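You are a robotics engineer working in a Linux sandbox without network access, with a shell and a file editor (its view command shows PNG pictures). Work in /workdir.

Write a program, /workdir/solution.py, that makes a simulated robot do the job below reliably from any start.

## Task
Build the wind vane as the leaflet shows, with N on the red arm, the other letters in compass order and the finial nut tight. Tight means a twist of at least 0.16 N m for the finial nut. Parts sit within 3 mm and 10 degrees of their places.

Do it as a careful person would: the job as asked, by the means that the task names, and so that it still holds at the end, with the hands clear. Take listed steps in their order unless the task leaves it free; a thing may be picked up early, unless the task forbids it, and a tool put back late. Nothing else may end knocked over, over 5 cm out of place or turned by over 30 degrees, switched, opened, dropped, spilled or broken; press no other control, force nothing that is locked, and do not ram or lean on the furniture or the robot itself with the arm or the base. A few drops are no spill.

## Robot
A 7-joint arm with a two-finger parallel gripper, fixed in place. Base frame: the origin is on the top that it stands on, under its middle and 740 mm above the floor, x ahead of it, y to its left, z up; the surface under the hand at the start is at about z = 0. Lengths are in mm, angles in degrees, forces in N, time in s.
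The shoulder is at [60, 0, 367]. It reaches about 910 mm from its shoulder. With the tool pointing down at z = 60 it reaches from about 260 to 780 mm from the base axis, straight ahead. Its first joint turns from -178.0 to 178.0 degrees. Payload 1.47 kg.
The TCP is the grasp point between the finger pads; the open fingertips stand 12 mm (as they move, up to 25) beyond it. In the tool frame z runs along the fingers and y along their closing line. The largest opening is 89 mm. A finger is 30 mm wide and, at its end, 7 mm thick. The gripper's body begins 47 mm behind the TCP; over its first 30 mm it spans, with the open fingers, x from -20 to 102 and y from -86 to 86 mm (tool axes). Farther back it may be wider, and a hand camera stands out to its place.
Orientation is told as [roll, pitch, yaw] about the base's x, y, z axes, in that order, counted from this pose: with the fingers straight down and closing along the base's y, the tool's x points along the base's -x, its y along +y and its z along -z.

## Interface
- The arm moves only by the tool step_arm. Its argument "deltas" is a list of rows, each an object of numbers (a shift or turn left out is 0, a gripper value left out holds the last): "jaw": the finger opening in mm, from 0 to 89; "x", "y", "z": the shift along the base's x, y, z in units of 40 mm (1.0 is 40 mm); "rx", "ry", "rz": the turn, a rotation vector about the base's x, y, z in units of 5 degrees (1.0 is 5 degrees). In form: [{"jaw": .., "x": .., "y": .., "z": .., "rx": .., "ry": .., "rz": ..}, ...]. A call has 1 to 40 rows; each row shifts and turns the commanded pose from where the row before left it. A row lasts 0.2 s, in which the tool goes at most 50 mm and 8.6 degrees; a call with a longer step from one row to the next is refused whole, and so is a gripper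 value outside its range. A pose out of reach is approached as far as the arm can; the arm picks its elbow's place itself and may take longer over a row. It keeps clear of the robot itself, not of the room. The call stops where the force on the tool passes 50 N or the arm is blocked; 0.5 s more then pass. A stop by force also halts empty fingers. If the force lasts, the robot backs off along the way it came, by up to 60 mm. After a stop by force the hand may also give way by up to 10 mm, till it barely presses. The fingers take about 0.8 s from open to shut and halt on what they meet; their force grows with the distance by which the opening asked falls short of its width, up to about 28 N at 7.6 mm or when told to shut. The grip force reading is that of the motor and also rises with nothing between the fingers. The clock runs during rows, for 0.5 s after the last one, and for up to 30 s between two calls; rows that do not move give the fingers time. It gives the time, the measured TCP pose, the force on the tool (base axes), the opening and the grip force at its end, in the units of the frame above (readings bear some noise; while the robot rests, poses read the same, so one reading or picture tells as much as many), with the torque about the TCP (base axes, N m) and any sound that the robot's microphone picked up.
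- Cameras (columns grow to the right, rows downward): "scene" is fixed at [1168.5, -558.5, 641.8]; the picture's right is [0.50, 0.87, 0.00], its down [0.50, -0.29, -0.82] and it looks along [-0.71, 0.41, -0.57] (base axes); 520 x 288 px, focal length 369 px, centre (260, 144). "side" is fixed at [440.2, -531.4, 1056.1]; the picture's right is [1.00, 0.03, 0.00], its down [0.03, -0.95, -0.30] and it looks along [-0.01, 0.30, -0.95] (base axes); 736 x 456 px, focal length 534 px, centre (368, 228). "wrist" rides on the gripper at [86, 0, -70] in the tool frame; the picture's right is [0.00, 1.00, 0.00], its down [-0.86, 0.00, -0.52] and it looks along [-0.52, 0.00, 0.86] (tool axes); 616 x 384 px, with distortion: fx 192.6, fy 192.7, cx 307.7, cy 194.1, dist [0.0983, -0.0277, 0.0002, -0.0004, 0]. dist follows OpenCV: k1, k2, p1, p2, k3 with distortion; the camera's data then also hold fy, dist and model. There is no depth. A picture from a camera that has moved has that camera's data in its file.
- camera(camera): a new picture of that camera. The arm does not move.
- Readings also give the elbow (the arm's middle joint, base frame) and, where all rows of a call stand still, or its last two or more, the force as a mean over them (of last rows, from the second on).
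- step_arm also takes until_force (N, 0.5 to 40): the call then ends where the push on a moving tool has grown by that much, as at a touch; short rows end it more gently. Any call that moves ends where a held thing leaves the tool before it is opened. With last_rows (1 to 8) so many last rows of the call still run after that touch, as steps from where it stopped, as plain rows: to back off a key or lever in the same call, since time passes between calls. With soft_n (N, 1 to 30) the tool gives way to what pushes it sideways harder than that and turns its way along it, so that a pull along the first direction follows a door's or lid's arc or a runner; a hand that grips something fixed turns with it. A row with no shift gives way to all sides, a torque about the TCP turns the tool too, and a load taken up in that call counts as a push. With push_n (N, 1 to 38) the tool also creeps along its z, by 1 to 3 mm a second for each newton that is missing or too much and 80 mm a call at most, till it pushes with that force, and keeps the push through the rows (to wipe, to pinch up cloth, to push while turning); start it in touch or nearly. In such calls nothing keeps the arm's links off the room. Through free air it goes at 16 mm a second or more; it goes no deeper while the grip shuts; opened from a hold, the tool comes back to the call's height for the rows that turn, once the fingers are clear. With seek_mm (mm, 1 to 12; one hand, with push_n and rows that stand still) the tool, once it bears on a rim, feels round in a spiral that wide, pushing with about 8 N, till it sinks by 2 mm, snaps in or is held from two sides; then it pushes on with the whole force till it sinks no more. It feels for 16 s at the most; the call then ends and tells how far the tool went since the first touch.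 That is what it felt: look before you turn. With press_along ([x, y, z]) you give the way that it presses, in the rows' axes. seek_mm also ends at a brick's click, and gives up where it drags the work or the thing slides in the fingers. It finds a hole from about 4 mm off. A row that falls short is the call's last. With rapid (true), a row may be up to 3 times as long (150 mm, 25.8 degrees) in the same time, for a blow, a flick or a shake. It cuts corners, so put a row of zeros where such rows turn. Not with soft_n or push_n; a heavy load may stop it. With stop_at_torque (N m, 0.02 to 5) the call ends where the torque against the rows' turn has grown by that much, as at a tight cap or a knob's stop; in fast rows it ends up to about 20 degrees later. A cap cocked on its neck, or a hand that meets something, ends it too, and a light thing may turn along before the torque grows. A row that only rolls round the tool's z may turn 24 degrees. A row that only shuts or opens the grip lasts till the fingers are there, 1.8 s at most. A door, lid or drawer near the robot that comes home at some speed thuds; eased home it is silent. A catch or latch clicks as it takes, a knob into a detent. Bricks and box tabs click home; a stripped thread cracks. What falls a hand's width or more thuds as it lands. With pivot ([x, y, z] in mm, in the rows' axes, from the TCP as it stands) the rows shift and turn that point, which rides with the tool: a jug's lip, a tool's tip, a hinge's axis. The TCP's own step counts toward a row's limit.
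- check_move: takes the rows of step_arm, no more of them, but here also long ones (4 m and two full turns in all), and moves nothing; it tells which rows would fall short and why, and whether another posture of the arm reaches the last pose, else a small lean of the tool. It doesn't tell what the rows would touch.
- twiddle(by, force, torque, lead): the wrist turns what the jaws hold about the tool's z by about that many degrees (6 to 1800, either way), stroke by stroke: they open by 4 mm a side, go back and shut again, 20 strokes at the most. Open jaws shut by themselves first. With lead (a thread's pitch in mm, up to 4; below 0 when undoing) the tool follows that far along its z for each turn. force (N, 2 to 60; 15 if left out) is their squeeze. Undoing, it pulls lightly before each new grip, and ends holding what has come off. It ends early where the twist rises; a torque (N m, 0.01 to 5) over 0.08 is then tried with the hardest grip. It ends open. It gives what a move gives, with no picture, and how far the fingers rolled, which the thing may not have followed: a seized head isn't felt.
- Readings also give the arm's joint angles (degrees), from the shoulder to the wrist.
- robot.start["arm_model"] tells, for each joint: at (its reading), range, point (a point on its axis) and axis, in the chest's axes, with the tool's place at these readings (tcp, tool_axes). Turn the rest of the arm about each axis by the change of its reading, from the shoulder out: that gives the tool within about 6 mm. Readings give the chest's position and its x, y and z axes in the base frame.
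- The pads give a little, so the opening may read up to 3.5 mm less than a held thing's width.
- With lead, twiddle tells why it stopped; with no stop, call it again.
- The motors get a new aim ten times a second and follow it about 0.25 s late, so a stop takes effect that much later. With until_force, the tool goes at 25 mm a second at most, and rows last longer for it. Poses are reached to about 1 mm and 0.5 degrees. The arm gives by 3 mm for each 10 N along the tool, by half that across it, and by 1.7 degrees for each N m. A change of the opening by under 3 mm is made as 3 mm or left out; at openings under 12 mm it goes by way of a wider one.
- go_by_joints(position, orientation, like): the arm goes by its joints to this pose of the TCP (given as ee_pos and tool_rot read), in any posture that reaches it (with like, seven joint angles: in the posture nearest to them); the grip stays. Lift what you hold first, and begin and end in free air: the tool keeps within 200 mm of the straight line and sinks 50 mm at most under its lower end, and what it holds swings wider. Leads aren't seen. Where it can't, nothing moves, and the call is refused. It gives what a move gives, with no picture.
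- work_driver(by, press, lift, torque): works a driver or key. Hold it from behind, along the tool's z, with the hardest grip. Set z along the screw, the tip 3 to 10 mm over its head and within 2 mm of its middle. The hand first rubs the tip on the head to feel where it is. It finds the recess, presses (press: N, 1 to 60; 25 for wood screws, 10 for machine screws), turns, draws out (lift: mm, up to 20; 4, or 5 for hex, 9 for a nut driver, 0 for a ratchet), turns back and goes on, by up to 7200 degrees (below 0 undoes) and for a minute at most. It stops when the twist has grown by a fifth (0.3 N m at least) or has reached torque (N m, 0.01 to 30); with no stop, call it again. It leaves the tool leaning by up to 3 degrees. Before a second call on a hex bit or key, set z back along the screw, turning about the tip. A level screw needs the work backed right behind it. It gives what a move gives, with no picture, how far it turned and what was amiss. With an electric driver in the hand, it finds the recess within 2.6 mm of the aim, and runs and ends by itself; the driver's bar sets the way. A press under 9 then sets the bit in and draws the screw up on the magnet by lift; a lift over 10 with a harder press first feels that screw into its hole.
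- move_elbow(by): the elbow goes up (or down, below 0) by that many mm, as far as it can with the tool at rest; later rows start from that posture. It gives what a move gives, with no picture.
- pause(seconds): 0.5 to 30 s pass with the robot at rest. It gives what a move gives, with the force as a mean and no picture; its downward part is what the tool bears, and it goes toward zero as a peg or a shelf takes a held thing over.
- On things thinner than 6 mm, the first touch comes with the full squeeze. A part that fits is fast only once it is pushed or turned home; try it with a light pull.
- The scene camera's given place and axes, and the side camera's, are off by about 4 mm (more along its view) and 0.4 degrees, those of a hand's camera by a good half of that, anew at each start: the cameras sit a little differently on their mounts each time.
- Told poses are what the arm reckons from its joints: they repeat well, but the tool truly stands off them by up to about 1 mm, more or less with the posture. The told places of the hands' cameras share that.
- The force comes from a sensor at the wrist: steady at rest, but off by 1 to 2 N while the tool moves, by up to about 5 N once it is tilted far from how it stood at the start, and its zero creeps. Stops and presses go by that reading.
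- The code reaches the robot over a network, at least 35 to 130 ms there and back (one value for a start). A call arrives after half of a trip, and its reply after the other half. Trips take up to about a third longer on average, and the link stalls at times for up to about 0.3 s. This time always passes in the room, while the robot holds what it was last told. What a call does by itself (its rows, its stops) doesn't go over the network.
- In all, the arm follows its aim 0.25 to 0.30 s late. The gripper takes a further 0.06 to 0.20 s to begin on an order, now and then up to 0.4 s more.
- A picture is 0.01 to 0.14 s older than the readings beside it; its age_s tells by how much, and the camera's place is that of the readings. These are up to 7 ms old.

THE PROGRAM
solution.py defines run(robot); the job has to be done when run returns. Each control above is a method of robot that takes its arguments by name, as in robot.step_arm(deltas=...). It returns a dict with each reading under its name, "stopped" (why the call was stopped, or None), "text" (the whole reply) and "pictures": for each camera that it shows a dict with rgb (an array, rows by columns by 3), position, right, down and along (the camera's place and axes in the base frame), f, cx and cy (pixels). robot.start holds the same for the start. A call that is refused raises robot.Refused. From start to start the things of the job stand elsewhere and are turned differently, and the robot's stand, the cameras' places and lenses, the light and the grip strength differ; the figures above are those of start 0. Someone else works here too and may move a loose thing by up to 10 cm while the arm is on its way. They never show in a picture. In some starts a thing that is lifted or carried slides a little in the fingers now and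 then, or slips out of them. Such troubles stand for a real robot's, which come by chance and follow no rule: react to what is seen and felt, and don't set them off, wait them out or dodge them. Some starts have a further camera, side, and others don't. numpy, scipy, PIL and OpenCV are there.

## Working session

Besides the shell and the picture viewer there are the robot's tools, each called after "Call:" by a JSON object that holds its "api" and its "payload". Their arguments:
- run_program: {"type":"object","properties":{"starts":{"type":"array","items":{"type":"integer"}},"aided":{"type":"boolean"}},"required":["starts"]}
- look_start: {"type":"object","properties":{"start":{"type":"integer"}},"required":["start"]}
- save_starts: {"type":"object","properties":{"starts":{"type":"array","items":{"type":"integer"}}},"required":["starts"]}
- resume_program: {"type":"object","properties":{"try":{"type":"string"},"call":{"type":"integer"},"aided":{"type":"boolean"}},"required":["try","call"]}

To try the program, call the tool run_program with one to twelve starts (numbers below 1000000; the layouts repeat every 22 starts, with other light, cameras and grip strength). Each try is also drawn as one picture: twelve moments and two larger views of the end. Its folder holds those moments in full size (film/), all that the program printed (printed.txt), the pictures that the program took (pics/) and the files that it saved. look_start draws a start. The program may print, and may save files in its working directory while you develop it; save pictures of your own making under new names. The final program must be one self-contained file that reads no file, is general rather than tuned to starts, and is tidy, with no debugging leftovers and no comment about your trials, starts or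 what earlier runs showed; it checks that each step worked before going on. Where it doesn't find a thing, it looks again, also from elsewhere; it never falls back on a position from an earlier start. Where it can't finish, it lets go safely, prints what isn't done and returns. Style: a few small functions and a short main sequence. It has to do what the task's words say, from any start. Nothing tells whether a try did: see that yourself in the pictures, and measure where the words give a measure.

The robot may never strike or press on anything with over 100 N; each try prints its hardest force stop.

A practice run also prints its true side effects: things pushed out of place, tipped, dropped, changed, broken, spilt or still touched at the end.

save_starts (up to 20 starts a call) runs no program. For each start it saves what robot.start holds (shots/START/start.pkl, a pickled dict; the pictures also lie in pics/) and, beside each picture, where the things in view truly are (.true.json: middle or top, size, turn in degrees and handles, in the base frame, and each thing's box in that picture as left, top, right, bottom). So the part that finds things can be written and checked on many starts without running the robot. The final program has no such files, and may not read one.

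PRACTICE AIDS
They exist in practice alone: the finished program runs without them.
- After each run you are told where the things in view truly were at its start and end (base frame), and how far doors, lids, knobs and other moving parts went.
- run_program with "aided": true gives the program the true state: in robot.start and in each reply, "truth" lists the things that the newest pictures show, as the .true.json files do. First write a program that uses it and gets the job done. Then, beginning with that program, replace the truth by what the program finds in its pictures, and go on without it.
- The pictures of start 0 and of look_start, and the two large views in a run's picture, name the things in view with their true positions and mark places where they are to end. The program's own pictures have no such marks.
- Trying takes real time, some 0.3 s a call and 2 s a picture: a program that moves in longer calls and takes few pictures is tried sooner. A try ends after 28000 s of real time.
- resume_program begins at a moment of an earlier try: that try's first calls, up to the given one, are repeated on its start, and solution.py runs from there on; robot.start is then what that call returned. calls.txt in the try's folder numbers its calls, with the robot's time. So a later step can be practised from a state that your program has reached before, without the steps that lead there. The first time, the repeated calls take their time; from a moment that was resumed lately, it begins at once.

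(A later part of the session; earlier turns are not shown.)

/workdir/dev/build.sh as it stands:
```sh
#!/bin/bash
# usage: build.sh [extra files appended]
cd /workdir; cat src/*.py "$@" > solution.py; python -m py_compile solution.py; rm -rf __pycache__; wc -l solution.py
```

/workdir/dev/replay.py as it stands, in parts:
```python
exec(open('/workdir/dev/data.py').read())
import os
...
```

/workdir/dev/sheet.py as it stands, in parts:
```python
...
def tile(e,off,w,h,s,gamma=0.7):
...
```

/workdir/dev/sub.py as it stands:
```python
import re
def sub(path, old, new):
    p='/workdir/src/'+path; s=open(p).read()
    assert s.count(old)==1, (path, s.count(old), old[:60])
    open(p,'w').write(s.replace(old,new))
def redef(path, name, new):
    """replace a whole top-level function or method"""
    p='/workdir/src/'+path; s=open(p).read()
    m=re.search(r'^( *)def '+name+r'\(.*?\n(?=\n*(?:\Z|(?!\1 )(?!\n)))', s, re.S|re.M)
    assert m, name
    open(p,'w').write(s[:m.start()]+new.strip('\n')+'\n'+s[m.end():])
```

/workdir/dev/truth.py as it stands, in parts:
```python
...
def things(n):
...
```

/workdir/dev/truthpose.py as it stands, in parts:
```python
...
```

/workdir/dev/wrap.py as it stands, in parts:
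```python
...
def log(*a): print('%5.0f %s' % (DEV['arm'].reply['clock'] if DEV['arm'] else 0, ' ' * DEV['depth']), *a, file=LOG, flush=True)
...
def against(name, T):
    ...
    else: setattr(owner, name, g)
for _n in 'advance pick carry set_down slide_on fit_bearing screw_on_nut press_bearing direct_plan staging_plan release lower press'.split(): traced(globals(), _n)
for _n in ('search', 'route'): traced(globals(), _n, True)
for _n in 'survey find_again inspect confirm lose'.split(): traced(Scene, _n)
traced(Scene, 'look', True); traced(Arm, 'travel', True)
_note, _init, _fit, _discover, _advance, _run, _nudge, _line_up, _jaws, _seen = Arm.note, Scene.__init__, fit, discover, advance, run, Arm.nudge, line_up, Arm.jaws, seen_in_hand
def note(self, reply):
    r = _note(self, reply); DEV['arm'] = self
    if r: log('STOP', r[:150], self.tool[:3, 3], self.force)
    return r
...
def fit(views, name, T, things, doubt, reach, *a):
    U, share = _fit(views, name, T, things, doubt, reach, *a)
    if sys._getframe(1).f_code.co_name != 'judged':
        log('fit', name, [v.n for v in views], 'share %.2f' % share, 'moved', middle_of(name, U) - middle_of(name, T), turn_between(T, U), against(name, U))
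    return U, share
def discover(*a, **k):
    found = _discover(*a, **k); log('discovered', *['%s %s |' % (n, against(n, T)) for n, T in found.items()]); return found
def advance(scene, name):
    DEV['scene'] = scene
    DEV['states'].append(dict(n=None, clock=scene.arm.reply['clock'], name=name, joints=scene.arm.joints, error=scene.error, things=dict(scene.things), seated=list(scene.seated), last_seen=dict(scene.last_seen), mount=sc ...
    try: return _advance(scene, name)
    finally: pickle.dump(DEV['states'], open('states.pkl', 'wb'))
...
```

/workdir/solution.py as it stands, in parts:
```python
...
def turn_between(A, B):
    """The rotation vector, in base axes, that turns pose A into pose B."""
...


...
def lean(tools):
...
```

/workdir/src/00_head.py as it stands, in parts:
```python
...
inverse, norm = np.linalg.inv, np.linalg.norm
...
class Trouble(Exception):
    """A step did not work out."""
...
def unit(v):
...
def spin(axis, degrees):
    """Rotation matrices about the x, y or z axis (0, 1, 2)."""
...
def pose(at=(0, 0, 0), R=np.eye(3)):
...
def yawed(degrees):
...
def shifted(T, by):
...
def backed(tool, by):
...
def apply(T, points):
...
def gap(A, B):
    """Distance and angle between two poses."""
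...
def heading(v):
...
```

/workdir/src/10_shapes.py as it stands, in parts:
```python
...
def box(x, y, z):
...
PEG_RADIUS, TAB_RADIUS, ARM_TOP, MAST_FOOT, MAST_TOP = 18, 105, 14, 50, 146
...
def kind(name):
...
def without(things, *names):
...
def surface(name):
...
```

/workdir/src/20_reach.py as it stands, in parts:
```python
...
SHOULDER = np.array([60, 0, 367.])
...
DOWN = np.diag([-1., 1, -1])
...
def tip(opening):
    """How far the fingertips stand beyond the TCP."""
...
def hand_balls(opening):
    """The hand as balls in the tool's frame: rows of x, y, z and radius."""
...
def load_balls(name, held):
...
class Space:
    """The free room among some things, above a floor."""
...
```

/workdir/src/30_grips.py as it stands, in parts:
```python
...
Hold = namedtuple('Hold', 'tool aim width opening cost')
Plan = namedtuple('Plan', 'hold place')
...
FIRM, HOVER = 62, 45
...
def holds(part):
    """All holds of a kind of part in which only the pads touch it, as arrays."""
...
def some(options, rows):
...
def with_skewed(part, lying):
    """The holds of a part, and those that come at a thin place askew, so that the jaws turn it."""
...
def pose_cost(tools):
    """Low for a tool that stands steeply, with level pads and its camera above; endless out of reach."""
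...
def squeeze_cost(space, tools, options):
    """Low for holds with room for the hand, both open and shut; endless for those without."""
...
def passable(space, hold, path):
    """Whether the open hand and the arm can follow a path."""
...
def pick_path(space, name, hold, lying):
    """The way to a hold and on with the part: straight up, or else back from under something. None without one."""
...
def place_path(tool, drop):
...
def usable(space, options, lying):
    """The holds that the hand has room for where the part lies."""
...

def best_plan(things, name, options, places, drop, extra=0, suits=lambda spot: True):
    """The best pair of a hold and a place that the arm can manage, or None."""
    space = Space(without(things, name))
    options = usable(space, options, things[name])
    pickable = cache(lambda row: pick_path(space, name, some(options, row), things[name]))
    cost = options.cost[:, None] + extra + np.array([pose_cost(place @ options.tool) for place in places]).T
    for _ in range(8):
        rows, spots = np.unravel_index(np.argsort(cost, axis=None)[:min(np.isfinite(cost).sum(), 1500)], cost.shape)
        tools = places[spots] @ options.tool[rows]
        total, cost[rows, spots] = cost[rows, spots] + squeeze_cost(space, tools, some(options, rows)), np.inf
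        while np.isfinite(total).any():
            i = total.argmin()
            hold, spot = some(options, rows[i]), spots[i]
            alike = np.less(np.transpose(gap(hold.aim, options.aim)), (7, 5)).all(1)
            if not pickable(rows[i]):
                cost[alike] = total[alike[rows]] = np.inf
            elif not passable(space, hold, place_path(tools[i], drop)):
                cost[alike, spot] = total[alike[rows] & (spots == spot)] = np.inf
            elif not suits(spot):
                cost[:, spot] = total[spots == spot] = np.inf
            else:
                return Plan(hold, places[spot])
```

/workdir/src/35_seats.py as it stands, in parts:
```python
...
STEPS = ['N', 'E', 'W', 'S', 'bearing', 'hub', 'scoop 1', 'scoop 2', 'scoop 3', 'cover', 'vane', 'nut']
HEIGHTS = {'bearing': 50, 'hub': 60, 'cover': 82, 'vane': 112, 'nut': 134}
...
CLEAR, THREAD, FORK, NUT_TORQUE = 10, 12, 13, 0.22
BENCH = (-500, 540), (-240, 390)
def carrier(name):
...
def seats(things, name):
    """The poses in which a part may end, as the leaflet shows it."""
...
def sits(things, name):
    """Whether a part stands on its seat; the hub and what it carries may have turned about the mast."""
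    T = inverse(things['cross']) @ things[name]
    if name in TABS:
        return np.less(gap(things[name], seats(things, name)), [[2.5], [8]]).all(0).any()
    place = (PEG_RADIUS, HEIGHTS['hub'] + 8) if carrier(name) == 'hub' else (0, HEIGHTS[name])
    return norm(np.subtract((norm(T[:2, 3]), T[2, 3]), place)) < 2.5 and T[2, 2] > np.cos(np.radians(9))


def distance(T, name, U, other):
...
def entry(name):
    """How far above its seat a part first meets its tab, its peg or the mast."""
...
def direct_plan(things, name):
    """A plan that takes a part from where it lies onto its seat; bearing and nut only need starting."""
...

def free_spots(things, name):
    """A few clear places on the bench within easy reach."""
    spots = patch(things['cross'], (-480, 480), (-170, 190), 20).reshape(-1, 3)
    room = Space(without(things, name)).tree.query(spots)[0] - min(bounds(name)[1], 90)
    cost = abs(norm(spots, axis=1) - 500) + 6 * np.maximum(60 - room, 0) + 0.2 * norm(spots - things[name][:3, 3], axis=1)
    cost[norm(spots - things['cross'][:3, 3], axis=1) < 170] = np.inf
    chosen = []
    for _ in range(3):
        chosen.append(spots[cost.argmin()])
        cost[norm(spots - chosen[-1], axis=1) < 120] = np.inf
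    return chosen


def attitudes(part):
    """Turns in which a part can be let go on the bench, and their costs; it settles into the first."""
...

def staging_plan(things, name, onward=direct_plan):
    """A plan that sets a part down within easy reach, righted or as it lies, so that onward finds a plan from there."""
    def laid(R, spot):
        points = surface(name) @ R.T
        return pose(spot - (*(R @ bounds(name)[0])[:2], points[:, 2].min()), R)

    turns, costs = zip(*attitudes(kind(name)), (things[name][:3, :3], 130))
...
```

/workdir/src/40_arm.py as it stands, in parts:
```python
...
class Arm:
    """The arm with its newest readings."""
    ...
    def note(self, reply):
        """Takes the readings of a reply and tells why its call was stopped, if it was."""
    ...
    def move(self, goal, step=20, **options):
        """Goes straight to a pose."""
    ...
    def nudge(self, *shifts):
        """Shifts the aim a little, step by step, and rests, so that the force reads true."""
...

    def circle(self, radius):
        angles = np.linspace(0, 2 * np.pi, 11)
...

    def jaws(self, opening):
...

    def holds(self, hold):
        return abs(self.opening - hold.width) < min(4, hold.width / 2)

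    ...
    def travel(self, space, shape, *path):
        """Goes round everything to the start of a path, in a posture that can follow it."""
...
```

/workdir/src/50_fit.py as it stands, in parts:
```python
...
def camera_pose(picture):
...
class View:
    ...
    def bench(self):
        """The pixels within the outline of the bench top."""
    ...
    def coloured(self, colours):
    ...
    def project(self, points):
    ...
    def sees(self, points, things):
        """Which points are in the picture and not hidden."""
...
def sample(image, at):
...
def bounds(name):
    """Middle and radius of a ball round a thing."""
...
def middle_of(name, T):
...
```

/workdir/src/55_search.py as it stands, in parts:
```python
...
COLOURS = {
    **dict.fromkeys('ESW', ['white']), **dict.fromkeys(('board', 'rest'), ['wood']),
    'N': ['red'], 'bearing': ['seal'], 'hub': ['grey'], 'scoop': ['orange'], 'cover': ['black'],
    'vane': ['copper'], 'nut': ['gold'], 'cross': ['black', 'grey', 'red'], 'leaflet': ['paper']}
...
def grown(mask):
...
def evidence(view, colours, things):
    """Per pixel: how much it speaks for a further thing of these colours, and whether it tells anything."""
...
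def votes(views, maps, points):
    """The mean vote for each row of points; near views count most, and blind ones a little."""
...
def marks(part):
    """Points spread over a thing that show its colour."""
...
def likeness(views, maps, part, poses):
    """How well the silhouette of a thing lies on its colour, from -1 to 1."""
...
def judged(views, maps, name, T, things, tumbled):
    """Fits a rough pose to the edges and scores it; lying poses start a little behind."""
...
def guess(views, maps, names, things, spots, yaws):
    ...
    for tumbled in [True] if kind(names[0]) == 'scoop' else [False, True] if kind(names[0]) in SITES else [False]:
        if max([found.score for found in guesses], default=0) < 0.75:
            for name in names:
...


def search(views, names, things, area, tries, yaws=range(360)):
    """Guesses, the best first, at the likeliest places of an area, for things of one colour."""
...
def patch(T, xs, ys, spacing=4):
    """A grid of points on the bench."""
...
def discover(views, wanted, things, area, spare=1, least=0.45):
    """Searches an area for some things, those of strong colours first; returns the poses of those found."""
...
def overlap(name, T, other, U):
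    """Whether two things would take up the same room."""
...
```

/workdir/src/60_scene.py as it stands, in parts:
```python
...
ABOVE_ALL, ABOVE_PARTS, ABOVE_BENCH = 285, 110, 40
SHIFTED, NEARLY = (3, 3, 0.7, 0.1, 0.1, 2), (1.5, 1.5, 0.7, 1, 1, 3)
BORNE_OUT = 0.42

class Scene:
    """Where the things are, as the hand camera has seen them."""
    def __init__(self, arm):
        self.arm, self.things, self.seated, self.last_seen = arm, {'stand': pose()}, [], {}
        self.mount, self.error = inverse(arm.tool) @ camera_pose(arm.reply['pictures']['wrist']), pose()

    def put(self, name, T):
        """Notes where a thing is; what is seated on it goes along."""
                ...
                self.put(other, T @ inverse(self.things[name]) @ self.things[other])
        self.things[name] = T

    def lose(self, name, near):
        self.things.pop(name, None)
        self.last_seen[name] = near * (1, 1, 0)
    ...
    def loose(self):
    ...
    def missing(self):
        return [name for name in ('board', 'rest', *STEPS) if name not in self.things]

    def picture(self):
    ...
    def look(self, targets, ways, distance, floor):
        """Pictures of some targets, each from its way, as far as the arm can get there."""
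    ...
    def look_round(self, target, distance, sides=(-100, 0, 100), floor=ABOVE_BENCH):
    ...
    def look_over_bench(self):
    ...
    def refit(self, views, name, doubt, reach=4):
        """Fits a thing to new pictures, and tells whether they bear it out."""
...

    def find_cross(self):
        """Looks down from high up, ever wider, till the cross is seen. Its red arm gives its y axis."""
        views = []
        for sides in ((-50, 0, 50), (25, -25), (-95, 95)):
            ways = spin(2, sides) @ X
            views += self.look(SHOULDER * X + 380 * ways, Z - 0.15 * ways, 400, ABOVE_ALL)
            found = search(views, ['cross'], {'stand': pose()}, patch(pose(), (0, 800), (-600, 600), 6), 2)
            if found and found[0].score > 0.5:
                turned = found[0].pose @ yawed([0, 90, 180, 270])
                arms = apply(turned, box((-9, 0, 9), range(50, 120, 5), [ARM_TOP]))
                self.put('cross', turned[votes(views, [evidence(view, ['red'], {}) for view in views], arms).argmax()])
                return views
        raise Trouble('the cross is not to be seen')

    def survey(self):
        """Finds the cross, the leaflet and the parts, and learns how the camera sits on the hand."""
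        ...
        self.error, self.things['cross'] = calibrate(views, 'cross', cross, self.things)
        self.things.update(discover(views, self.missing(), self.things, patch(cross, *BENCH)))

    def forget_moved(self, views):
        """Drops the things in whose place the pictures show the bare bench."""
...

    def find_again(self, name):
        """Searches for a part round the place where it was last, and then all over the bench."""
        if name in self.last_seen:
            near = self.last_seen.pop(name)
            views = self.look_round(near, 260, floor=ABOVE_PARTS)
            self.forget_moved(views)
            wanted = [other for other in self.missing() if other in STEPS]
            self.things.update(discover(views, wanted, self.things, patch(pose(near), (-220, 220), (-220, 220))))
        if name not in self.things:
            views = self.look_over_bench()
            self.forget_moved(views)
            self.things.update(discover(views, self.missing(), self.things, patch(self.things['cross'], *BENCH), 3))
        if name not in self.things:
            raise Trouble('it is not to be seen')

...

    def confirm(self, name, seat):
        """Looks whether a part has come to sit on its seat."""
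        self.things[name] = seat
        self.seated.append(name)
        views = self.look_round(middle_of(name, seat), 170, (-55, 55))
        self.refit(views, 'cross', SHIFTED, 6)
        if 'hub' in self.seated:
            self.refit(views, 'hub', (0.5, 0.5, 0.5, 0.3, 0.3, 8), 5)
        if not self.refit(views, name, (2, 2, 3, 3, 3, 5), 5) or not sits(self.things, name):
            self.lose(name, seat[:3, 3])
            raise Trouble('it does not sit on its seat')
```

```bash
cd /workdir && python - <<'EOF'
import sys; sys.path.insert(0,'dev')
from sub import *
# ---------------- planning: parts already in the hand
redef('30_grips.py','best_plan','''
def best_plan(things, name, options, places, drop, extra=0, suits=lambda spot: True):
    """The best pair of a hold and a place that the arm can manage, or None. A part not among the things is in hand."""
    space = Space(without(things, name))
    options = usable(space, options, things[name]) if name in things else options
    pickable = cache(lambda row: name not in things or pick_path(space, name, some(options, row), things[name]))
    cost = options.cost[:, None] + extra + np.array([pose_cost(place @ options.tool) for place in places]).T
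    for _ in range(8):
        rows, spots = np.unravel_index(np.argsort(cost, axis=None)[:min(np.isfinite(cost).sum(), 1500)], cost.shape)
        tools = places[spots] @ options.tool[rows]
        total, cost[rows, spots] = cost[rows, spots] + squeeze_cost(space, tools, some(options, rows)), np.inf
        while np.isfinite(total).any():
            i = total.argmin()
            hold, spot = some(options, rows[i]), spots[i]
            alike = np.less(np.transpose(gap(hold.aim, options.aim)), (7, 5)).all(1)
            if not pickable(rows[i]):
                cost[alike] = total[alike[rows]] = np.inf
            elif not passable(space, hold, place_path(tools[i], drop)):
                cost[alike, spot] = total[alike[rows] & (spots == spot)] = np.inf
            elif not suits(spot):
                cost[:, spot] = total[spots == spot] = np.inf
            else:
                return Plan(hold, places[spot])
''')
redef('35_seats.py','free_spots','''
def free_spots(things, name, near):
    """A few clear places on the bench within easy reach."""
    spots = patch(things['cross'], (-480, 480), (-170, 190), 20).reshape(-1, 3)
    room = Space(without(things, name)).tree.query(spots)[0] - min(bounds(name)[1], 90)
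    cost = abs(norm(spots, axis=1) - 500) + 6 * np.maximum(60 - room, 0) + 0.2 * norm(spots - near, axis=1)
    cost[norm(spots - things['cross'][:3, 3], axis=1) < 170] = np.inf
    chosen = []
    for _ in range(3):
        chosen.append(spots[cost.argmin()])
        cost[norm(spots - chosen[-1], axis=1) < 120] = np.inf
    return chosen
''')
redef('35_seats.py','staging_plan','''
def bench_places(things, name, lying):
    """Poses in which to set a part down, a row for each spot and heading, and the cost of each column.

    The last column has it as it lies; from the others it settles into the first."""
    def laid(R, spot):
        points = surface(name) @ R.T
        return pose(spot - (*(R @ bounds(name)[0])[:2], points[:, 2].min()), R)

    turns, costs = zip(*attitudes(kind(name)), (lying[:3, :3], 130))
    return np.array([[laid(spin(2, yaw) @ R, spot) for R in turns]
                     for spot in free_spots(things, name, lying[:3, 3]) for yaw in range(0, 360, 30)]), costs


def staging_plan(things, name, onward=direct_plan):
    """A plan that sets a part down within easy reach, so that onward, if given, finds a plan from there."""
    places, costs = bench_places(things, name, things[name])
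    good = cache(lambda *settled: not onward or onward({**things, name: places[settled]}, name))
    return best_plan(things, name, with_skewed(kind(name), things[name]), np.vstack(places), 2 * CLEAR,
                     np.tile(costs, len(places)), lambda spot: good(spot // len(costs), -(spot % len(costs) + 1 == len(costs))))


def parking_plan(things, name, hold, lying):
    """A plan that sets the held part down."""
    places, costs = bench_places(things, name, lying)
    return best_plan(things, name, Hold(*map(np.array, zip(hold))), np.vstack(places), 2 * CLEAR, np.tile(costs, len(places)))
''')
sub('35_seats.py','''    good = cache(lambda *settled: not onward or onward({**things, name: places[settled]}, name))
    return best_plan(things, name, with_skewed(kind(name), things[name]), np.vstack(places), 2 * CLEAR,
                     np.tile(costs, len(places)), lambda spot: good(spot // len(costs), -(spot % len(costs) + 1 == len(costs))))
''','''    good = cache(lambda settled: not onward or onward({**things, name: places[settled]}, name))
    return best_plan(things, name, with_skewed(kind(name), things[name]), places, 2 * CLEAR, costs,
                     lambda spot: good(settles[spot]))
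''')
sub('35_seats.py','''    places, costs = bench_places(things, name, things[name])''','''    places, costs, settles = bench_places(things, name, things[name])''')
sub('35_seats.py','''    places, costs = bench_places(things, name, lying)
    return best_plan(things, name, Hold(*map(np.array, zip(hold))), np.vstack(places), 2 * CLEAR, np.tile(costs, len(places)))
''','''    places, costs, _ = bench_places(things, name, lying)
    return best_plan(things, name, Hold(*map(np.array, zip(hold))), places, 2 * CLEAR, costs)
''')
sub('35_seats.py','''    """Poses in which to set a part down, a row for each spot and heading, and the cost of each column.

    The last column has it as it lies; from the others it settles into the first."""
''','''    """Poses in which to set a part down, righted or as it lies; their costs; and which of them each settles into."""
''')
sub('35_seats.py','''    return np.array([[laid(spin(2, yaw) @ R, spot) for R in turns]
                     for spot in free_spots(things, name, lying[:3, 3]) for yaw in range(0, 360, 30)]), costs
''','''    places = np.array([laid(spin(2, yaw) @ R, spot) for spot in free_spots(things, name, lying[:3, 3])
                       for yaw in range(0, 360, 30) for R in turns])
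    spots = np.arange(len(places))
    return places, np.resize(costs, len(places)), spots - spots % len(turns) % (len(turns) - 1)
''')
sub('35_seats.py','[[2.5], [8]]','[[3], [10]]')
sub('35_seats.py','< 2.5 and T[2, 2] > np.cos(np.radians(9))','< 3 and T[2, 2] > np.cos(np.radians(10))')

# ---------------- search
sub('55_search.py','''        if max([found.score for found in guesses], default=0) < 0.75:''','''        if max([found.score for found in guesses], default=0) < 0.8:''')

# ---------------- scene
redef('60_scene.py','find_cross','''
    def find_cross(self):
        """Looks down from high up, ever wider, till the cross is seen. Its red arm gives its y axis."""
        views = []
        for sides in ((-50, 0, 50), (25, -25), (-95, 95)):
            ways = spin(2, sides) @ X
            views += self.look(SHOULDER * X + 380 * ways, Z - 0.15 * ways, 400, ABOVE_ALL)
            found = search(views, ['cross'], {'stand': pose()}, patch(pose(), (0, 800), (-600, 600), 6), 5)
            if found and found[0].score > (0.62 if len(views) < 6 else 0.5):
                turned = found[0].pose @ yawed([0, 90, 180, 270])
                arms = apply(turned, box((-9, 0, 9), range(50, 120, 5), [ARM_TOP]))
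                self.put('cross', turned[votes(views, [evidence(view, ['red'], {}) for view in views], arms).argmax()])
                return views
        raise Trouble('the cross is not to be seen')
''')
redef('60_scene.py','forget_moved','''
    def bare(self, views, name):
        """In what share of a thing's place the pictures show the bare bench."""
        points, bare = apply(self.things[name], marks(kind(name))), []
        for view in views:
            mask = view.coloured(['teal', 'wood']) & ~grown(view.coloured(COLOURS[kind(name)]))
            bare += list(sample(np.float32(mask), view.project(points[view.sees(points, self.things)])[None])[0])
        return np.mean(bare) if len(bare) > 25 else 0

    def forget_moved(self, views):
        for name in MOVABLE:
            if name in self.things and self.bare(views, name) > 0.6:
                self.lose(name, middle_of(name, self.things[name]))
''')
sub('60_scene.py',"return [name for name in ('board', 'rest', *STEPS) if name not in self.things]","return [name for name in MOVABLE if name not in self.things]")
sub('60_scene.py',"BORNE_OUT = 0.42","MOVABLE, BORNE_OUT = ('board', 'rest', *STEPS), 0.42")
redef('60_scene.py','find_again','''
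    def find_again(self, name):
        """Searches for a thing round the place where it was last, and then all over the bench."""
        if name in self.last_seen:
            near = self.last_seen.pop(name)
            views = self.look_round(near, 260, floor=ABOVE_PARTS)
            self.forget_moved(views)
            self.things.update(discover(views, self.missing(), self.things, patch(pose(near), (-220, 220), (-220, 220))))
        if name not in self.things:
            views = self.look_over_bench()
            self.forget_moved(views)
            self.things.update(discover(views, self.missing(), self.things, patch(self.things['cross'], *BENCH), 3))
        return name in self.things
''')
redef('60_scene.py','inspect','''
    def best_guess(self, views, name):
        """What lies about where a loose part was, and just how."""
        T, radius, others = self.things[name], bounds(name)[1] + 10, without(self.things, name)
        kin = {kind(other) for other in self.loose() if COLOURS[kind(other)] == COLOURS[kind(name)]}
        maps = [evidence(view, COLOURS[kind(name)], others) for view in views]
        guesses = search(views, sorted(kin), others, patch(pose(middle_of(name, T)), *[(-radius, radius)] * 2, 3), 1)
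        return max(*guesses, *[judged(views, maps, kind(name), T, others, tumbled) for tumbled in (False, True)],
                   key=lambda found: found.score)

    def inspect(self, name):
        """Looks closely at a loose part, to learn just how it lies and whether its neighbours have moved."""
        middle = middle_of(name, self.things[name])
        views = self.look_round(middle, 150 + bounds(name)[1] / 3)
        score, part, T = self.best_guess(views, name)
        if score < 0.55:
            self.lose(name, middle)
            raise Trouble('it is not where it was')
        if part != kind(name):
            self.things.update({name: self.things[part]} if part in self.things else {}, **{part: T})
            raise Trouble(f'that was {part}')
        self.put(name, T)
        self.forget_moved(views)
        for other in self.neighbours(name, 70):
            if overlap(name, T, other, self.things[other]):
                self.lose(other, middle)
            elif not self.refit(views, other, NEARLY):
                score, part, U = self.best_guess(views, other)
                if score > 0.6 and part == kind(other):
                    self.put(other, U)
        for other in set(self.last_seen) & set(self.missing()):
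            self.find_again(other)

    def neighbours(self, name, within, T=None):
        """The loose parts near a part, or near a pose T of it, the nearest first."""
        gaps = {other: distance(self.things[name] if T is None else T, name, self.things[other], other)
                for other in self.loose() if other != name and other in self.things}
        return [other for other in sorted(gaps, key=gaps.get) if gaps[other] < within]

    def follow_cross(self):
        """Searches for the cross round the place where it stood."""
        cross = self.things['cross']
        views = self.look_round(cross[:3, 3], 330, floor=2 * ABOVE_PARTS)
        found = search(views, ['cross'], without(self.things, 'cross', *self.seated),
                       patch(cross, (-220, 220), (-220, 220), 6), 2, heading(cross[:3, 0]) + np.arange(-40, 40))
        if found and found[0].score > 0.5:
            self.put('cross', found[0].pose)

    def follow_spin(self, views, name, riders):
        """Finds how far a part has turned on the mast, by its edges and by the colour of the riders that turn with it."""
        T, others = self.things[name], without(self.things, name, *riders)
        maps = [evidence(view, COLOURS[kind(riders[0])], others) for view in views if riders]

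        def colour(turned):
            return sum((likeness(views, maps, kind(rider), turned @ inverse(T) @ self.things[rider]) for rider in riders),
                       np.zeros(len(turned)))

        turned = T @ yawed(np.arange(-60, 60, 1.5) * (1 if name == 'hub' else 3))
        fits = [fit(views, name, U, without(self.things, name), (0.5, 0.5, 0.5, 0.3, 0.3, 4), 5)
                for U in (turned[colour(turned).argmax()], *turned[::8])]
        self.put(name, max(fits, key=lambda found: found[1] + 0.3 * colour(found[0][None])[0])[0])

    def review(self, target, sides=(-55, 55)):
        """Looks at what is built so far, which may have shifted or turned. Returns the pictures."""
        views = self.look_round(target, 170, sides)
        if not self.refit(views, 'cross', SHIFTED, 6):
            self.follow_cross()
        if 'hub' in self.seated:
            self.follow_spin(views, 'hub', [name for name in self.seated if carrier(name) == 'hub'])
        if 'vane' in self.seated:
            self.follow_spin(views, 'vane', ['vane'])
        self.forget_moved(views)
        return views
''')
redef('60_scene.py','confirm','''
    def confirm(self, name, seat):
        """Looks whether a part has come to sit on its seat; from other sides too, if that is not plain."""
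        self.things[name] = seat
        self.seated.append(name)
        for sides in ((-55, 55), (-125, 0, 125)):
            views = self.review(middle_of(name, seat), sides)
            if name in self.seated and self.refit(views, name, (2, 2, 3, 3, 3, 5), 5) and sits(self.things, name):
                return
        self.lose(name, seat[:3, 3])
        raise Trouble('it does not sit on its seat')
''')
EOF
cat > src/70_steps.py <<'EOF'


# ---------------------------------------------------------------- handling the parts

TOUCH = 1.6


def pick(scene, name, hold):
    """Takes a part off the bench. Returns the hold as it has turned out."""
    arm, lying = scene.arm, scene.things[name]
    path = pick_path(Space(without(scene.things, name)), name, hold, lying)
    arm.jaws(hold.opening)
    arm.travel(Space(scene.things), hand_balls(hold.opening), *path)
    if not scene.refit([scene.picture()], name, NEARLY):
        raise Trouble('it is not where it was')
    above, tool, *lift = scene.things[name] @ inverse(lying) @ path
    if arm.move(backed(tool, 25), 10, until_force=6) or arm.move(tool, 5, until_force=6):
        arm.move(above)
        raise Trouble('the hand met something')
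    arm.jaws(0)
    if not arm.holds(hold):
        arm.jaws(hold.opening)
        arm.move(above)
        raise Trouble('the jaws missed it')
    off = (inverse(tool) @ arm.tool)[:3, 3] * (1, 0, 1)
    del scene.things[name]
    for goal in lift:
        arm.move(goal, 8, until_force=12)
    return hold._replace(tool=hold.tool @ pose(off))


def carry(scene, name, plan, drop):
    """Brings the held part above its place."""
    arm, load = scene.arm, load_balls(name, inverse(plan.hold.tool))
    if arm.holds(plan.hold):
        arm.travel(Space(scene.things), np.vstack([hand_balls(plan.hold.width), load]),
                   *place_path(plan.place @ plan.hold.tool, drop))
    if not arm.holds(plan.hold):
        raise Trouble('it slipped out')


def seen_in_hand(scene, view, name, hold):
    """The pose of the held part in the tool's frame. Unless it shows as it was gripped, it has slid or swung."""
    tool, across = scene.arm.tool, scene.arm.tool[:3, 1]
    gripped = tool @ inverse(hold.tool)
    aside = unit(np.cross(across, middle_of(name, gripped) - view.camera[:3, 3]))
    axes = np.column_stack([aside, across, np.cross(aside, across)])
    T, share = fit([view], name, gripped, scene.things, (1.5, 0.5, 0.15, 1, 3, 1), 5, axes)
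    if share < BORNE_OUT or np.greater(gap(T, gripped), (3, 5)).any():
        starts = [shifted(tool, -sag * Z) @ pose(18 * Z, spin(1, swing)) @ pose(-18 * Z) @ inverse(hold.tool)
                  for sag, swing in product((0, 4, 8), (0, 12, -12, 25, -25))]
        T, share = max((fit([view], name, U, scene.things, (2, 0.5, 0.7, 1, 4, 1), 6, axes) for U in starts),
                       key=lambda found: found[1])
    return inverse(tool) @ (T if share > BORNE_OUT else gripped)


def lower(arm, goal, zero, rims, slack):
    """Feels the tool down to a goal, slowly at the rims (heights above it), and circles where the part catches.

    Tells whether the part got there but for the slack, or else out of the fingers."""
    circles = 2 * len(rims)
    for _ in range(80):
        miss, force = (goal - arm.tool)[:3, 3], arm.force - zero
        left, caught = -miss[2], force[2] > TOUCH
        if left < (slack if caught else 0.3) or arm.opening < 2:
            return True
        if not caught:
            step = np.clip(min(left - rim - 2.5 for rim in (*rims, 0) if left > rim - 4), 0.9, 8)
            aside = 0.7 * miss[:2] if left > max(rims) + 0.5 else 0.15 * force[:2]
            arm.nudge(*[np.r_[aside, -step] / 2] * 2)
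        elif circles:
            arm.circle(1.7 - 0.6 * (circles % 2 == 0))
            circles -= 1
        else:
            break
    return False


def press(arm, goal, zero, most, steer=0.5):
    """Pushes the tool down to a goal with at most that force, giving way sideways."""
    step = 0.8
    for _ in range(80):
        miss, force = (goal - arm.tool)[:3, 3], arm.force - zero
        if miss[2] > -0.2 or force[2] > most:
            break
        arm.nudge(*[np.r_[0.15 * force[:2] + steer * miss[:2], -step] / 2] * 2)
        left = (arm.tool - goal)[2, 3]
        step = np.clip(min(1.5 * (-miss[2] - left), left - 3), 0.9, 4)


def release(scene, name, hold, T):
    scene.arm.jaws(hold.opening)
    scene.things[name] = T
    scene.arm.move(backed(scene.arm.tool, HOVER), 10, until_force=8)


def set_down(scene, name, plan):
    """Lays the held part on the bench."""
    arm = scene.arm
    carry(scene, name, plan, 2 * CLEAR)
    held = seen_in_hand(scene, scene.picture(), name, plan.hold)
    tool = plan.place @ plan.hold.tool
    sag = -apply(tool @ held, surface(name))[:, 2].min()
    lower(arm, shifted(tool, sag * Z), arm.rest(), [0], CLEAR)
    release(scene, name, plan.hold, arm.tool @ held)


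def line_up(scene, name, plan, above):
    """Brings the held part just above its place, by one picture of both. Returns the place and the tool's pose there."""
    on_carrier = inverse(scene.things[carrier(name)]) @ plan.place
    carry(scene, name, plan, above + CLEAR)
    view = scene.picture()
    held = seen_in_hand(scene, view, name, plan.hold)
    scene.things[name] = scene.arm.tool @ held
    moved = not scene.refit([view], 'cross', SHIFTED) and scene.bare([view], 'cross') > 0.25
    if carrier(name) == 'hub':
        scene.refit([view], 'hub', (0.7, 0.7, 0.5, 0.3, 0.3, 5))
    del scene.things[name]
    place = scene.things[carrier(name)] @ on_carrier
    if moved:
        raise Trouble('the cross has moved')
    if Space(scene.things).room(place @ inverse(held), hand_balls(plan.hold.width)) < -1:
        raise Trouble('it has slid too far in the hand')
    scene.arm.move(shifted(place @ inverse(held), (above + 5) * Z), 4, until_force=6)
    return place, place @ inverse(held)


def feel_on(arm, goal, rims, slack):
    """Lowers the held part onto its seat. Where it stays on the rim, it is lifted and tried a little aside."""
    zero = arm.rest()
    for turn in range(9):
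        if lower(arm, shifted(goal, 1.2 * np.sqrt(turn) * spin(2, 137.5 * turn) @ X), zero, rims, slack):
            return
        arm.nudge(2 * Z, 2 * Z)
    arm.move(shifted(goal, (max(rims) + CLEAR) * Z), 4)
    raise Trouble('it does not go on')


def slide_on(scene, name, plan):
    """Slides the held part onto its tab, its peg or the mast, and lets go."""
    above = entry(name)
    place, goal = line_up(scene, name, plan, above)
    feel_on(scene.arm, goal, [above, above - THREAD] if name in HEIGHTS else [above], 6)
    release(scene, name, plan.hold, place)
    scene.confirm(name, place)


def fork(mast, yaw, tilt, height):
    """The tool's pose with its fingers on both sides of the mast and their lowest corners at a height."""
    R = spin(2, yaw) @ DOWN @ spin(1, tilt)
    return pose((*mast[:2], height + 3.5) - R @ (-12.5 * np.sign(R[2, 0]) * (tilt != 0), 0, tip(FORK) - 3.5), R)


def fork_path(scene):
    """Tool poses for pushing the bearing down: flat as far as the mast's tip allows, and tilted for the rest."""
    space, mast, foot = Space(without(scene.things, 'bearing')), scene.things['cross'][:3, 3], MAST_FOOT + 10
    paths = [[fork(mast, yaw, *stage) for stage in ((0, MAST_TOP + 22), (0, foot + 24), (0, foot + 29),
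                                                    (tilt, foot + 29), (tilt, foot - 2))]
             for yaw in range(0, 360, 20) for tilt in (40, -40)]
    paths = [path for path in paths if space.room(np.array(path), hand_balls(FORK)).min() > 1]
    costs = [min(space.ways(*path)[1], default=np.inf) + 0.1 * gap(path[0], scene.arm.tool)[1] + pose_cost(path[-1])
             for path in paths]
    if min(costs, default=np.inf) == np.inf:
        raise Trouble('no room to press it down')
    return paths[np.argmin(costs)]


def press_bearing(scene):
    """Pushes the bearing down the mast with the fingertips, and tells whether they got to its seat."""
    arm, path = scene.arm, fork_path(scene)
    arm.jaws(FORK)
    arm.travel(Space(scene.things), hand_balls(FORK), *path)
    for start, goal in (path[:2], path[3:]):
        arm.move(start, 10)
        press(arm, goal, arm.rest(), 41)
        left = (arm.tool - goal)[2, 3]
        arm.nudge(*[3 * Z] * 5)
        if left > 5:
            break
    arm.jaws(30)
    arm.move(backed(arm.tool, HOVER), 10, until_force=8)
    return left <= 5


def fit_bearing(scene, name, plan):
    """Starts the tight bearing on the mast, and then presses it home."""
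    arm = scene.arm
    place, goal = line_up(scene, name, plan, 3)
    zero, goal = arm.rest(), shifted(goal, -2 * Z)
    for radius in (1, 1.7, 2.4):
        press(arm, goal, zero, 3.5, 0.5 * (radius == 1))
        arm.circle(radius)
    press(arm, goal, zero, 14, 0)
    release(scene, name, plan.hold, place)
    for _ in range(3):
        if press_bearing(scene):
            break
    scene.confirm(name, seats(scene.things, name)[0])


def screw_on_nut(scene, name, plan):
    """Sets the nut on the thread and turns it tight."""
    arm = scene.arm
    feel_on(arm, line_up(scene, name, plan, 3)[1], [3], 1.2)
    if not arm.holds(plan.hold):
        raise Trouble('it slipped out')
    tight = any('torque asked for' in (arm.note(arm.robot.twiddle(by=1080, force=15, torque=NUT_TORQUE, lead=2)) or '')
                for _ in range(5))
    release(scene, name, plan.hold, seats(scene.things, name)[0])
    if not tight:
        raise Trouble('it does not get tight')
    scene.confirm(name, scene.things[name])
EOF
cat > src/90_run.py <<'EOF'


# ---------------------------------------------------------------- the job

def let_go(scene, name, hold, lying):
    """Frees the hand of a part: on a clear spot of the bench, or else on whatever is under it."""
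    arm = scene.arm
    for _ in range(2):
        with suppress(Trouble):
            if arm.holds(hold) and (plan := parking_plan(scene.things, name, hold, lying)):
                return set_down(scene, name, plan)
    if arm.holds(hold):
        arm.move(shifted(arm.tool, -arm.tool[2, 3] * Z), 4, until_force=4)
    release(scene, name, hold, arm.tool)
    scene.lose(name, arm.tool[:3, 3])


def handle(scene, name, plan, finish):
    """Picks a part and has finish bring it to its place. Where that fails, the hand is freed."""
    lying = scene.things[name]
    plan = plan._replace(hold=pick(scene, name, plan.hold))
    try:
        finish(scene, name, plan)
    except Trouble:
        if name not in (*scene.things, *scene.last_seen):
            let_go(scene, name, plan.hold, lying)
        scene.review(scene.things['cross'][:3, 3] + 60 * Z)
        raise


def advance(scene, name):
    """Seats a part, or else makes that easier: by clearing its seat, laying it anew or moving a neighbour."""
    seat = seats(scene.things, name)[0]
    if name not in scene.things and not scene.find_again(name):
        return scene.confirm(name, seat)
    scene.inspect(name)
    blockers = scene.neighbours(name, 6, seat)
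    if not blockers and (plan := direct_plan(scene.things, name)):
        return handle(scene, name, plan, {'bearing': fit_bearing, 'nut': screw_on_nut}.get(name, slide_on))
    moves = [(other, None) for other in blockers] or [
        (name, direct_plan), (name, staging_plan), *[(other, None) for other in (*scene.neighbours(name, 60), name)]]
    for mover, onward in moves:
        if mover != name:
            scene.inspect(mover)
        if plan := staging_plan(scene.things, mover, onward):
            return handle(scene, mover, plan, set_down)
    raise Trouble('the hand cannot get at it')


def run(robot):
    scene, tries = Scene(Arm(robot)), Counter()
    while scene.loose() and tries[name := scene.loose()[0]] < 10:
        tries[name] += 1
        try:
            if not scene.surveyed:
                scene.survey()
            advance(scene, name)
        except Trouble as trouble:
            print(f'{name}: {trouble}')
    print('Not done: ' + ', '.join(scene.loose()) if scene.loose() else 'The wind vane is built.')
EOF
python - <<'EOF'
import sys; sys.path.insert(0,'/workdir/dev')
from sub import *
sub('40_arm.py','''    def circle(self, radius):''','''    def rest(self):
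        """The force that the sensor reads at rest."""
        self.nudge()
        return self.force

    def circle(self, radius):''')
sub('60_scene.py','''        self.mount, self.error = inverse(arm.tool) @ camera_pose(arm.reply['pictures']['wrist']), pose()
''','''        self.mount, self.error = inverse(arm.tool) @ camera_pose(arm.reply['pictures']['wrist']), pose()
        self.surveyed = False
''')
sub('60_scene.py','''        self.things.update(discover(views, self.missing(), self.things, patch(cross, *BENCH)))
''','''        self.things.update(discover(views, self.missing(), self.things, patch(cross, *BENCH)))
        self.surveyed = True
''')
sub('60_scene.py','''        self.things[name] = T

    def lose''','''        self.things[name] = T
        self.last_seen.pop(name, None)

    def lose''')
EOF
```

```text
(no output)
```

```bash
cd /workdir && python - <<'EOF'
import sys; sys.path.insert(0,'/workdir/dev')
from sub import *
redef('70_steps.py','carry','''
def carry(scene, name, plan, drop):
    """Brings the held part above its place."""
    arm, load = scene.arm, load_balls(name, inverse(plan.hold.tool))
    if not arm.empty():
        arm.travel(Space(scene.things), np.vstack([hand_balls(plan.hold.width), load]),
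                   *place_path(plan.place @ plan.hold.tool, drop))
    if arm.empty():
        raise Trouble('it slipped out')
''')
sub('70_steps.py','or arm.opening < 2:','or arm.empty():')
sub('70_steps.py',"    if Space(scene.things).room(place @ inverse(held), hand_balls(plan.hold.width)) < -1:","    if not scene.arm.holds(plan.hold) or Space(scene.things).room(place @ inverse(held), hand_balls(plan.hold.width)) < -1:")
sub('40_arm.py','''    def holds(self, hold):''','''    def empty(self):
        return self.opening < 2

    def holds(self, hold):''')
redef('90_run.py','let_go','''
def let_go(scene, name, hold, lying):
    """Frees the hand of a part: on a clear spot of the bench, or else on whatever is under it."""
    arm = scene.arm
    for _ in range(2):
        with suppress(Trouble):
            arm.rest()
            if not arm.empty() and (plan := parking_plan(scene.things, name, hold, lying)):
                return set_down(scene, name, plan)
    if not arm.empty():
        arm.move(shifted(arm.tool, -arm.tool[2, 3] * Z), 4, until_force=4)
        release(scene, name, hold, arm.tool)
    scene.lose(name, arm.tool[:3, 3])
''')
s=open('dev/wrap.py').read()
s=s.replace("'advance pick carry set_down slide_on fit_bearing screw_on_nut press_bearing direct_plan staging_plan release lower press'","'advance pick carry set_down slide_on fit_bearing screw_on_nut press_bearing direct_plan staging_plan parking_plan let_go release lower press'")
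s=s.replace("'survey find_again inspect confirm lose'","'survey find_again inspect confirm lose follow_cross'")
s=s.replace("if sys._getframe(1).f_code.co_name != 'judged':","if sys._getframe(1).f_code.co_name not in ('judged', '<genexpr>', '<listcomp>', 'follow_spin'):")
s=s.replace("def discover(*a, **k):","""def seen_in_hand(scene, view, name, hold):
    held = _seen(scene, view, name, hold); tool = scene.arm.tool
    log('INHAND', name, 'lean %.0f camup %.1f' % (lean(tool), tool[2, 0]), 'nominal', against(name, tool @ inverse(hold.tool)), 'used', against(name, tool @ held), 'w', scene.arm.opening)
    return held
_spin = Scene.follow_spin
def follow_spin(self, views, name, riders):
    T = self.things[name]; _spin(self, views, name, riders)
    log('spin', name, turn_between(T, self.things[name]), against(name, self.things[name]), 'yaw on cross %.0f' % heading((inverse(self.things['cross']) @ self.things[name])[:3, 0]))
Scene.follow_spin = follow_spin
def discover(*a, **k):""")
s=s.replace("    if r: log('STOP', r[:150], self.tool[:3, 3], self.force)","    if r: log('STOP', r[:150], self.tool[:3, 3], self.force, self.opening)\n    if 'fingers rolled' in reply: log('twiddle', reply['fingers rolled'], self.tool[:3, 3], self.force)")
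s=s.replace("    try: return _advance(scene, name)","    try: return _advance(scene, name)")
open('dev/wrap.py','w').write(s)
EOF
dev/build.sh dev/truthpose.py dev/wrap.py && python -c "
import ast;ast.parse(open('/workdir/solution.py').read())" && python -m pyflakes solution.py 2>&1 | head
```

```text
1701 solution.py
python3.13: No module named pyflakes
```

Call:
{"api": "run_program", "payload": {"starts": [18,4,11,2], "aided": true}}

```text
start 18: the program ran to its end; ended at 1443 s after 839 calls; force stops 0; side effects: none; picture: runs/026_start18/film.png
truly, at the start (base frame, mm): north letter middle [362.0, 22.0, 27.0], turned 89.0 degrees; east letter middle [207.0, 128.0, 27.0], turned 124.0 degrees; south letter middle [440.0, -70.0, 27.0], turned -104.0 degrees; west letter middle [564.0, 18.0, 27.0], turned -120.0 degrees; ball bearing middle [267.0, -152.0, 5.0], turned 5.0 degrees; cup hub middle [241.0, 63.0, 11.0], turned 21.0 degrees; wind scoop middle [684.0, 211.0, 9.0], turned -44.0 degrees; wind scoop middle [745.0, 296.0, 9.0], turned 27.0 degrees; wind scoop middle [570.0, 280.0, 9.0], turned 141.0 degrees; hub cover middle [721.0, 449.0, 15.0], turned 108.0 degrees; fish vane middle [556.0, 82.0, 32.0], turned 45.0 degrees; finial nut middle [451.0, 533.0, 14.0], turned -152.0 degrees; vane rest middle [555.0, 81.0, 12.0], turned 45.0 degrees; compass cross middle [435.0, 202.0, 73.0], turned 45.0 degrees; cup board middle [573.0, 373.0, 10.0], turned 55.0 degrees
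truly, at the end (base frame, mm): north letter middle [365.0, 284.0, 41.0], turned 46.0 degrees; east letter middle [513.0, 284.0, 41.0], turned 45.0 degrees; south letter middle [513.0, 136.0, 41.0], turned 45.0 degrees; west letter middle [365.0, 136.0, 41.0], turned -136.0 degrees; ball bearing middle [439.0, 210.0, 55.0], turned -135.0 degrees; cup hub middle [439.0, 210.0, 71.0], turned 42.0 degrees; wind scoop middle [393.0, 198.0, 85.0], turned -167.0 degrees; wind scoop middle [452.0, 256.0, 85.0], turned 73.0 degrees; wind scoop middle [474.0, 175.0, 85.0], turned -47.0 degrees; hub cover middle [439.0, 210.0, 97.0], turned -94.0 degrees; fish vane middle [431.0, 202.0, 132.0], turned 45.0 degrees; finial nut middle [439.0, 210.0, 148.0], turned -71.0 degrees; compass cross middle [439.0, 210.0, 73.0], turned 45.0 degrees; vane rest middle [555.0, 81.0, 12.0], turned 45.0 degrees; cup board middle [573.0, 373.0, 10.0], turned 55.0 degrees; leaflet middle [212.0, 494.0, 133.0], turned 38.0 degrees
The wind vane is built.

start 4: the program ran to its end; ended at 596 s after 337 calls; force stops 0; side effects: none; picture: runs/026_start4/film.png
truly, at the start (base frame, mm): north letter middle [650.0, 354.0, 27.0], turned 2.0 degrees; east letter middle [598.0, 483.0, 27.0], turned 133.0 degrees; south letter middle [491.0, 523.0, 27.0], turned -99.0 degrees; west letter middle [684.0, 401.0, 27.0], turned -60.0 degrees; ball bearing middle [425.0, 101.0, 5.0], turned 6.0 degrees; cup hub middle [582.0, 558.0, 11.0], turned 114.0 degrees; wind scoop middle [290.0, -3.0, 9.0], turned 146.0 degrees; wind scoop middle [306.0, 102.0, 30.0], turned 170.0 degrees; wind scoop middle [208.0, 45.0, 9.0], turned -137.0 degrees; hub cover middle [452.0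, 27.0, 15.0], turned -79.0 degrees; fish vane middle [287.0, 347.0, 32.0], turned 42.0 degrees; finial nut middle [284.0, 262.0, 14.0], turned 68.0 degrees; cup board middle [256.0, 134.0, 10.0], turned -128.0 degrees; leaflet middle [755.0, 64.0, 133.0], turned -136.0 degrees; compass cross middle [484.0, 293.0, 73.0], turned -135.0 degrees
truly, at the end (base frame, mm): north letter middle [522.0, 252.0, 41.0], turned -135.0 degrees; east letter middle [598.0, 483.0, 27.0], turned 133.0 degrees; south letter middle [491.0, 523.0, 27.0], turned -99.0 degrees; west letter middle [684.0, 401.0, 27.0], turned -60.0 degrees; ball bearing middle [425.0, 101.0, 5.0], turned 6.0 degrees; cup hub middle [582.0, 558.0, 11.0], turned 114.0 degrees; wind scoop middle [290.0, -3.0, 9.0], turned 146.0 degrees; wind scoop middle [306.0, 102.0, 30.0], turned 170.0 degrees; wind scoop middle [208.0, 45.0, 9.0], turned -137.0 degrees; hub cover middle [452.0, 27.0, 15.0], turned -79.0 degrees; fish vane middle [287.0, 347.0, 32.0], turned 42.0 degrees; finial nut middle [284.0, 262.0, 14.0], turned 68.0 degrees; compass cross middle [448.0, 326.0, 73.0], turned -135.0 degrees; leaflet middle [755.0, 64.0, 133.0], turned -136.0 degrees; vane rest middle [306.0, 389.0, 12.0], turned -133.0 degrees; cup board middle [256.0, 134.0, 10.0], turned -128.0 degrees
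N: it does not sit on its seat
N: it is not where it was
N: it is not where it was
N: it is not where it was
N: it is not where it was
N: it is not where it was
N: it is not where it was
N: it is not where it was
N: it is not where it was
N: it is not where it was
Not done: N, E, W, S, bearing, hub, scoop 1, scoop 2, scoop 3, cover, vane, nut

start 11: the program ran to its end; ended at 586 s after 347 calls; force stops 0; side effects: none; picture: runs/026_start11/film.png
truly, at the start (base frame, mm): north letter middle [249.0, -140.0, 27.0], turned 115.0 degrees; east letter middle [112.0, -195.0, 27.0], turned -89.0 degrees; south letter middle [313.0, -122.0, 27.0], turned 119.0 degrees; west letter middle [215.0, -78.0, 27.0], turned -61.0 degrees; ball bearing middle [196.0, 128.0, 5.0], turned -9.0 degrees; cup hub middle [220.0, -205.0, 11.0], turned 109.0 degrees; wind scoop middle [716.0, 153.0, 10.0], turned 72.0 degrees; wind scoop middle [300.0, 139.0, 15.0], turned 26.0 degrees; wind scoop middle [533.0, 226.0, 30.0], turned -114.0 degrees; hub cover middle [509.0, 329.0, 15.0], turned -39.0 degrees; fish vane middle [371.0, -230.0, 20.0], turned 51.0 degrees; finial nut middle [576.0, 398.0, 14.0], turned -166.0 degrees; leaflet middle [249.0, 366.0, 133.0], turned 69.0 degrees; compass cross middle [364.0, 60.0, 73.0], turned 45.0 degrees
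truly, at the end (base frame, mm): north letter middle [289.0, 136.0, 41.0], turned 46.0 degrees; east letter middle [112.0, -195.0, 27.0], turned -89.0 degrees; south letter middle [313.0, -122.0, 27.0], turned 119.0 degrees; west letter middle [215.0, -78.0, 27.0], turned -61.0 degrees; ball bearing middle [196.0, 128.0, 5.0], turned -9.0 degrees; cup hub middle [220.0, -205.0, 11.0], turned 109.0 degrees; wind scoop middle [716.0, 153.0, 10.0], turned 72.0 degrees; wind scoop middle [553.0, 67.0, 9.0], turned -180.0 degrees; wind scoop middle [533.0, 226.0, 30.0], turned -114.0 degrees; hub cover middle [509.0, 329.0, 15.0], turned -39.0 degrees; fish vane middle [371.0, -230.0, 20.0], turned 51.0 degrees; finial nut middle [576.0, 398.0, 14.0], turned -166.0 degrees; compass cross middle [364.0, 61.0, 73.0], turned 45.0 degrees; leaflet middle [249.0, 367.0, 133.0], turned 69.0 degrees; vane rest middle [448.0, -98.0, 12.0], turned 45.0 degrees; cup board middle [602.0, 210.0, 10.0], turned 69.0 degrees
N: it does not sit on its seat
N: it is not where it was
N: it is not where it was
N: it is not where it was
N: it is not where it was
N: it is not where it was
N: it is not where it was
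N: it is not where it was
N: it is not where it was
Not done: N, E, W, S, bearing, hub, scoop 1, scoop 2, scoop 3, cover, vane, nut

start 2: the program ran to its end; ended at 912 s after 413 calls; force stops 0; side effects: none; picture: runs/026_start2/film.png
truly, at the start (base frame, mm): north letter middle [664.0, -315.0, 27.0], turned -137.0 degrees; east letter middle [464.0, -387.0, 27.0], turned -56.0 degrees; south letter middle [767.0, -461.0, 27.0], turned 47.0 degrees; west letter middle [759.0, -182.0, 27.0], turned -152.0 degrees; ball bearing middle [691.0, -446.0, 5.0], turned 106.0 degrees; cup hub middle [745.0, -332.0, 11.0], turned 14.0 degrees; wind scoop middle [293.0, 57.0, 16.0], turned -131.0 degrees; wind scoop middle [376.0, -69.0, 9.0], turned 55.0 degrees; wind scoop middle [332.0, -290.0, 9.0], turned 170.0 degrees; hub cover middle [194.0, -117.0, 15.0], turned -65.0 degrees; fish vane middle [521.0, 35.0, 20.0], turned 152.0 degrees; finial nut middle [379.0, 143.0, 14.0], turned -63.0 degrees; cup board middle [313.0, -17.0, 10.0], turned 127.0 degrees; vane rest middle [627.0, -82.0, 12.0], turned 135.0 degrees; compass cross middle [506.0, -201.0, 73.0], turned 135.0 degrees
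truly, at the end (base frame, mm): north letter middle [328.0, -208.0, 7.0], turned -46.0 degrees; east letter middle [464.0, -387.0, 27.0], turned -56.0 degrees; south letter middle [767.0, -461.0, 27.0], turned 47.0 degrees; west letter middle [759.0, -182.0, 27.0], turned -152.0 degrees; ball bearing middle [691.0, -446.0, 5.0], turned 106.0 degrees; cup hub middle [745.0, -332.0, 11.0], turned 14.0 degrees; wind scoop middle [293.0, 57.0, 16.0], turned -131.0 degrees; wind scoop middle [376.0, -69.0, 9.0], turned 55.0 degrees; wind scoop middle [303.0, 245.0, 9.0], turned -90.0 degrees; hub cover middle [194.0, -117.0, 15.0], turned -65.0 degrees; fish vane middle [521.0, 35.0, 20.0], turned 152.0 degrees; finial nut middle [379.0, 143.0, 14.0], turned -63.0 degrees; compass cross middle [506.0, -201.0, 73.0], turned 135.0 degrees; cup board middle [313.0, -17.0, 10.0], turned 127.0 degrees; leaflet middle [313.0, -477.0, 133.0], turned 130.0 degrees; vane rest middle [627.0, -82.0, 12.0], turned 135.0 degrees
N: it does not sit on its seat
Not done: N, E, W, S, bearing, hub, scoop 1, scoop 2, scoop 3, cover, vane, nut
```

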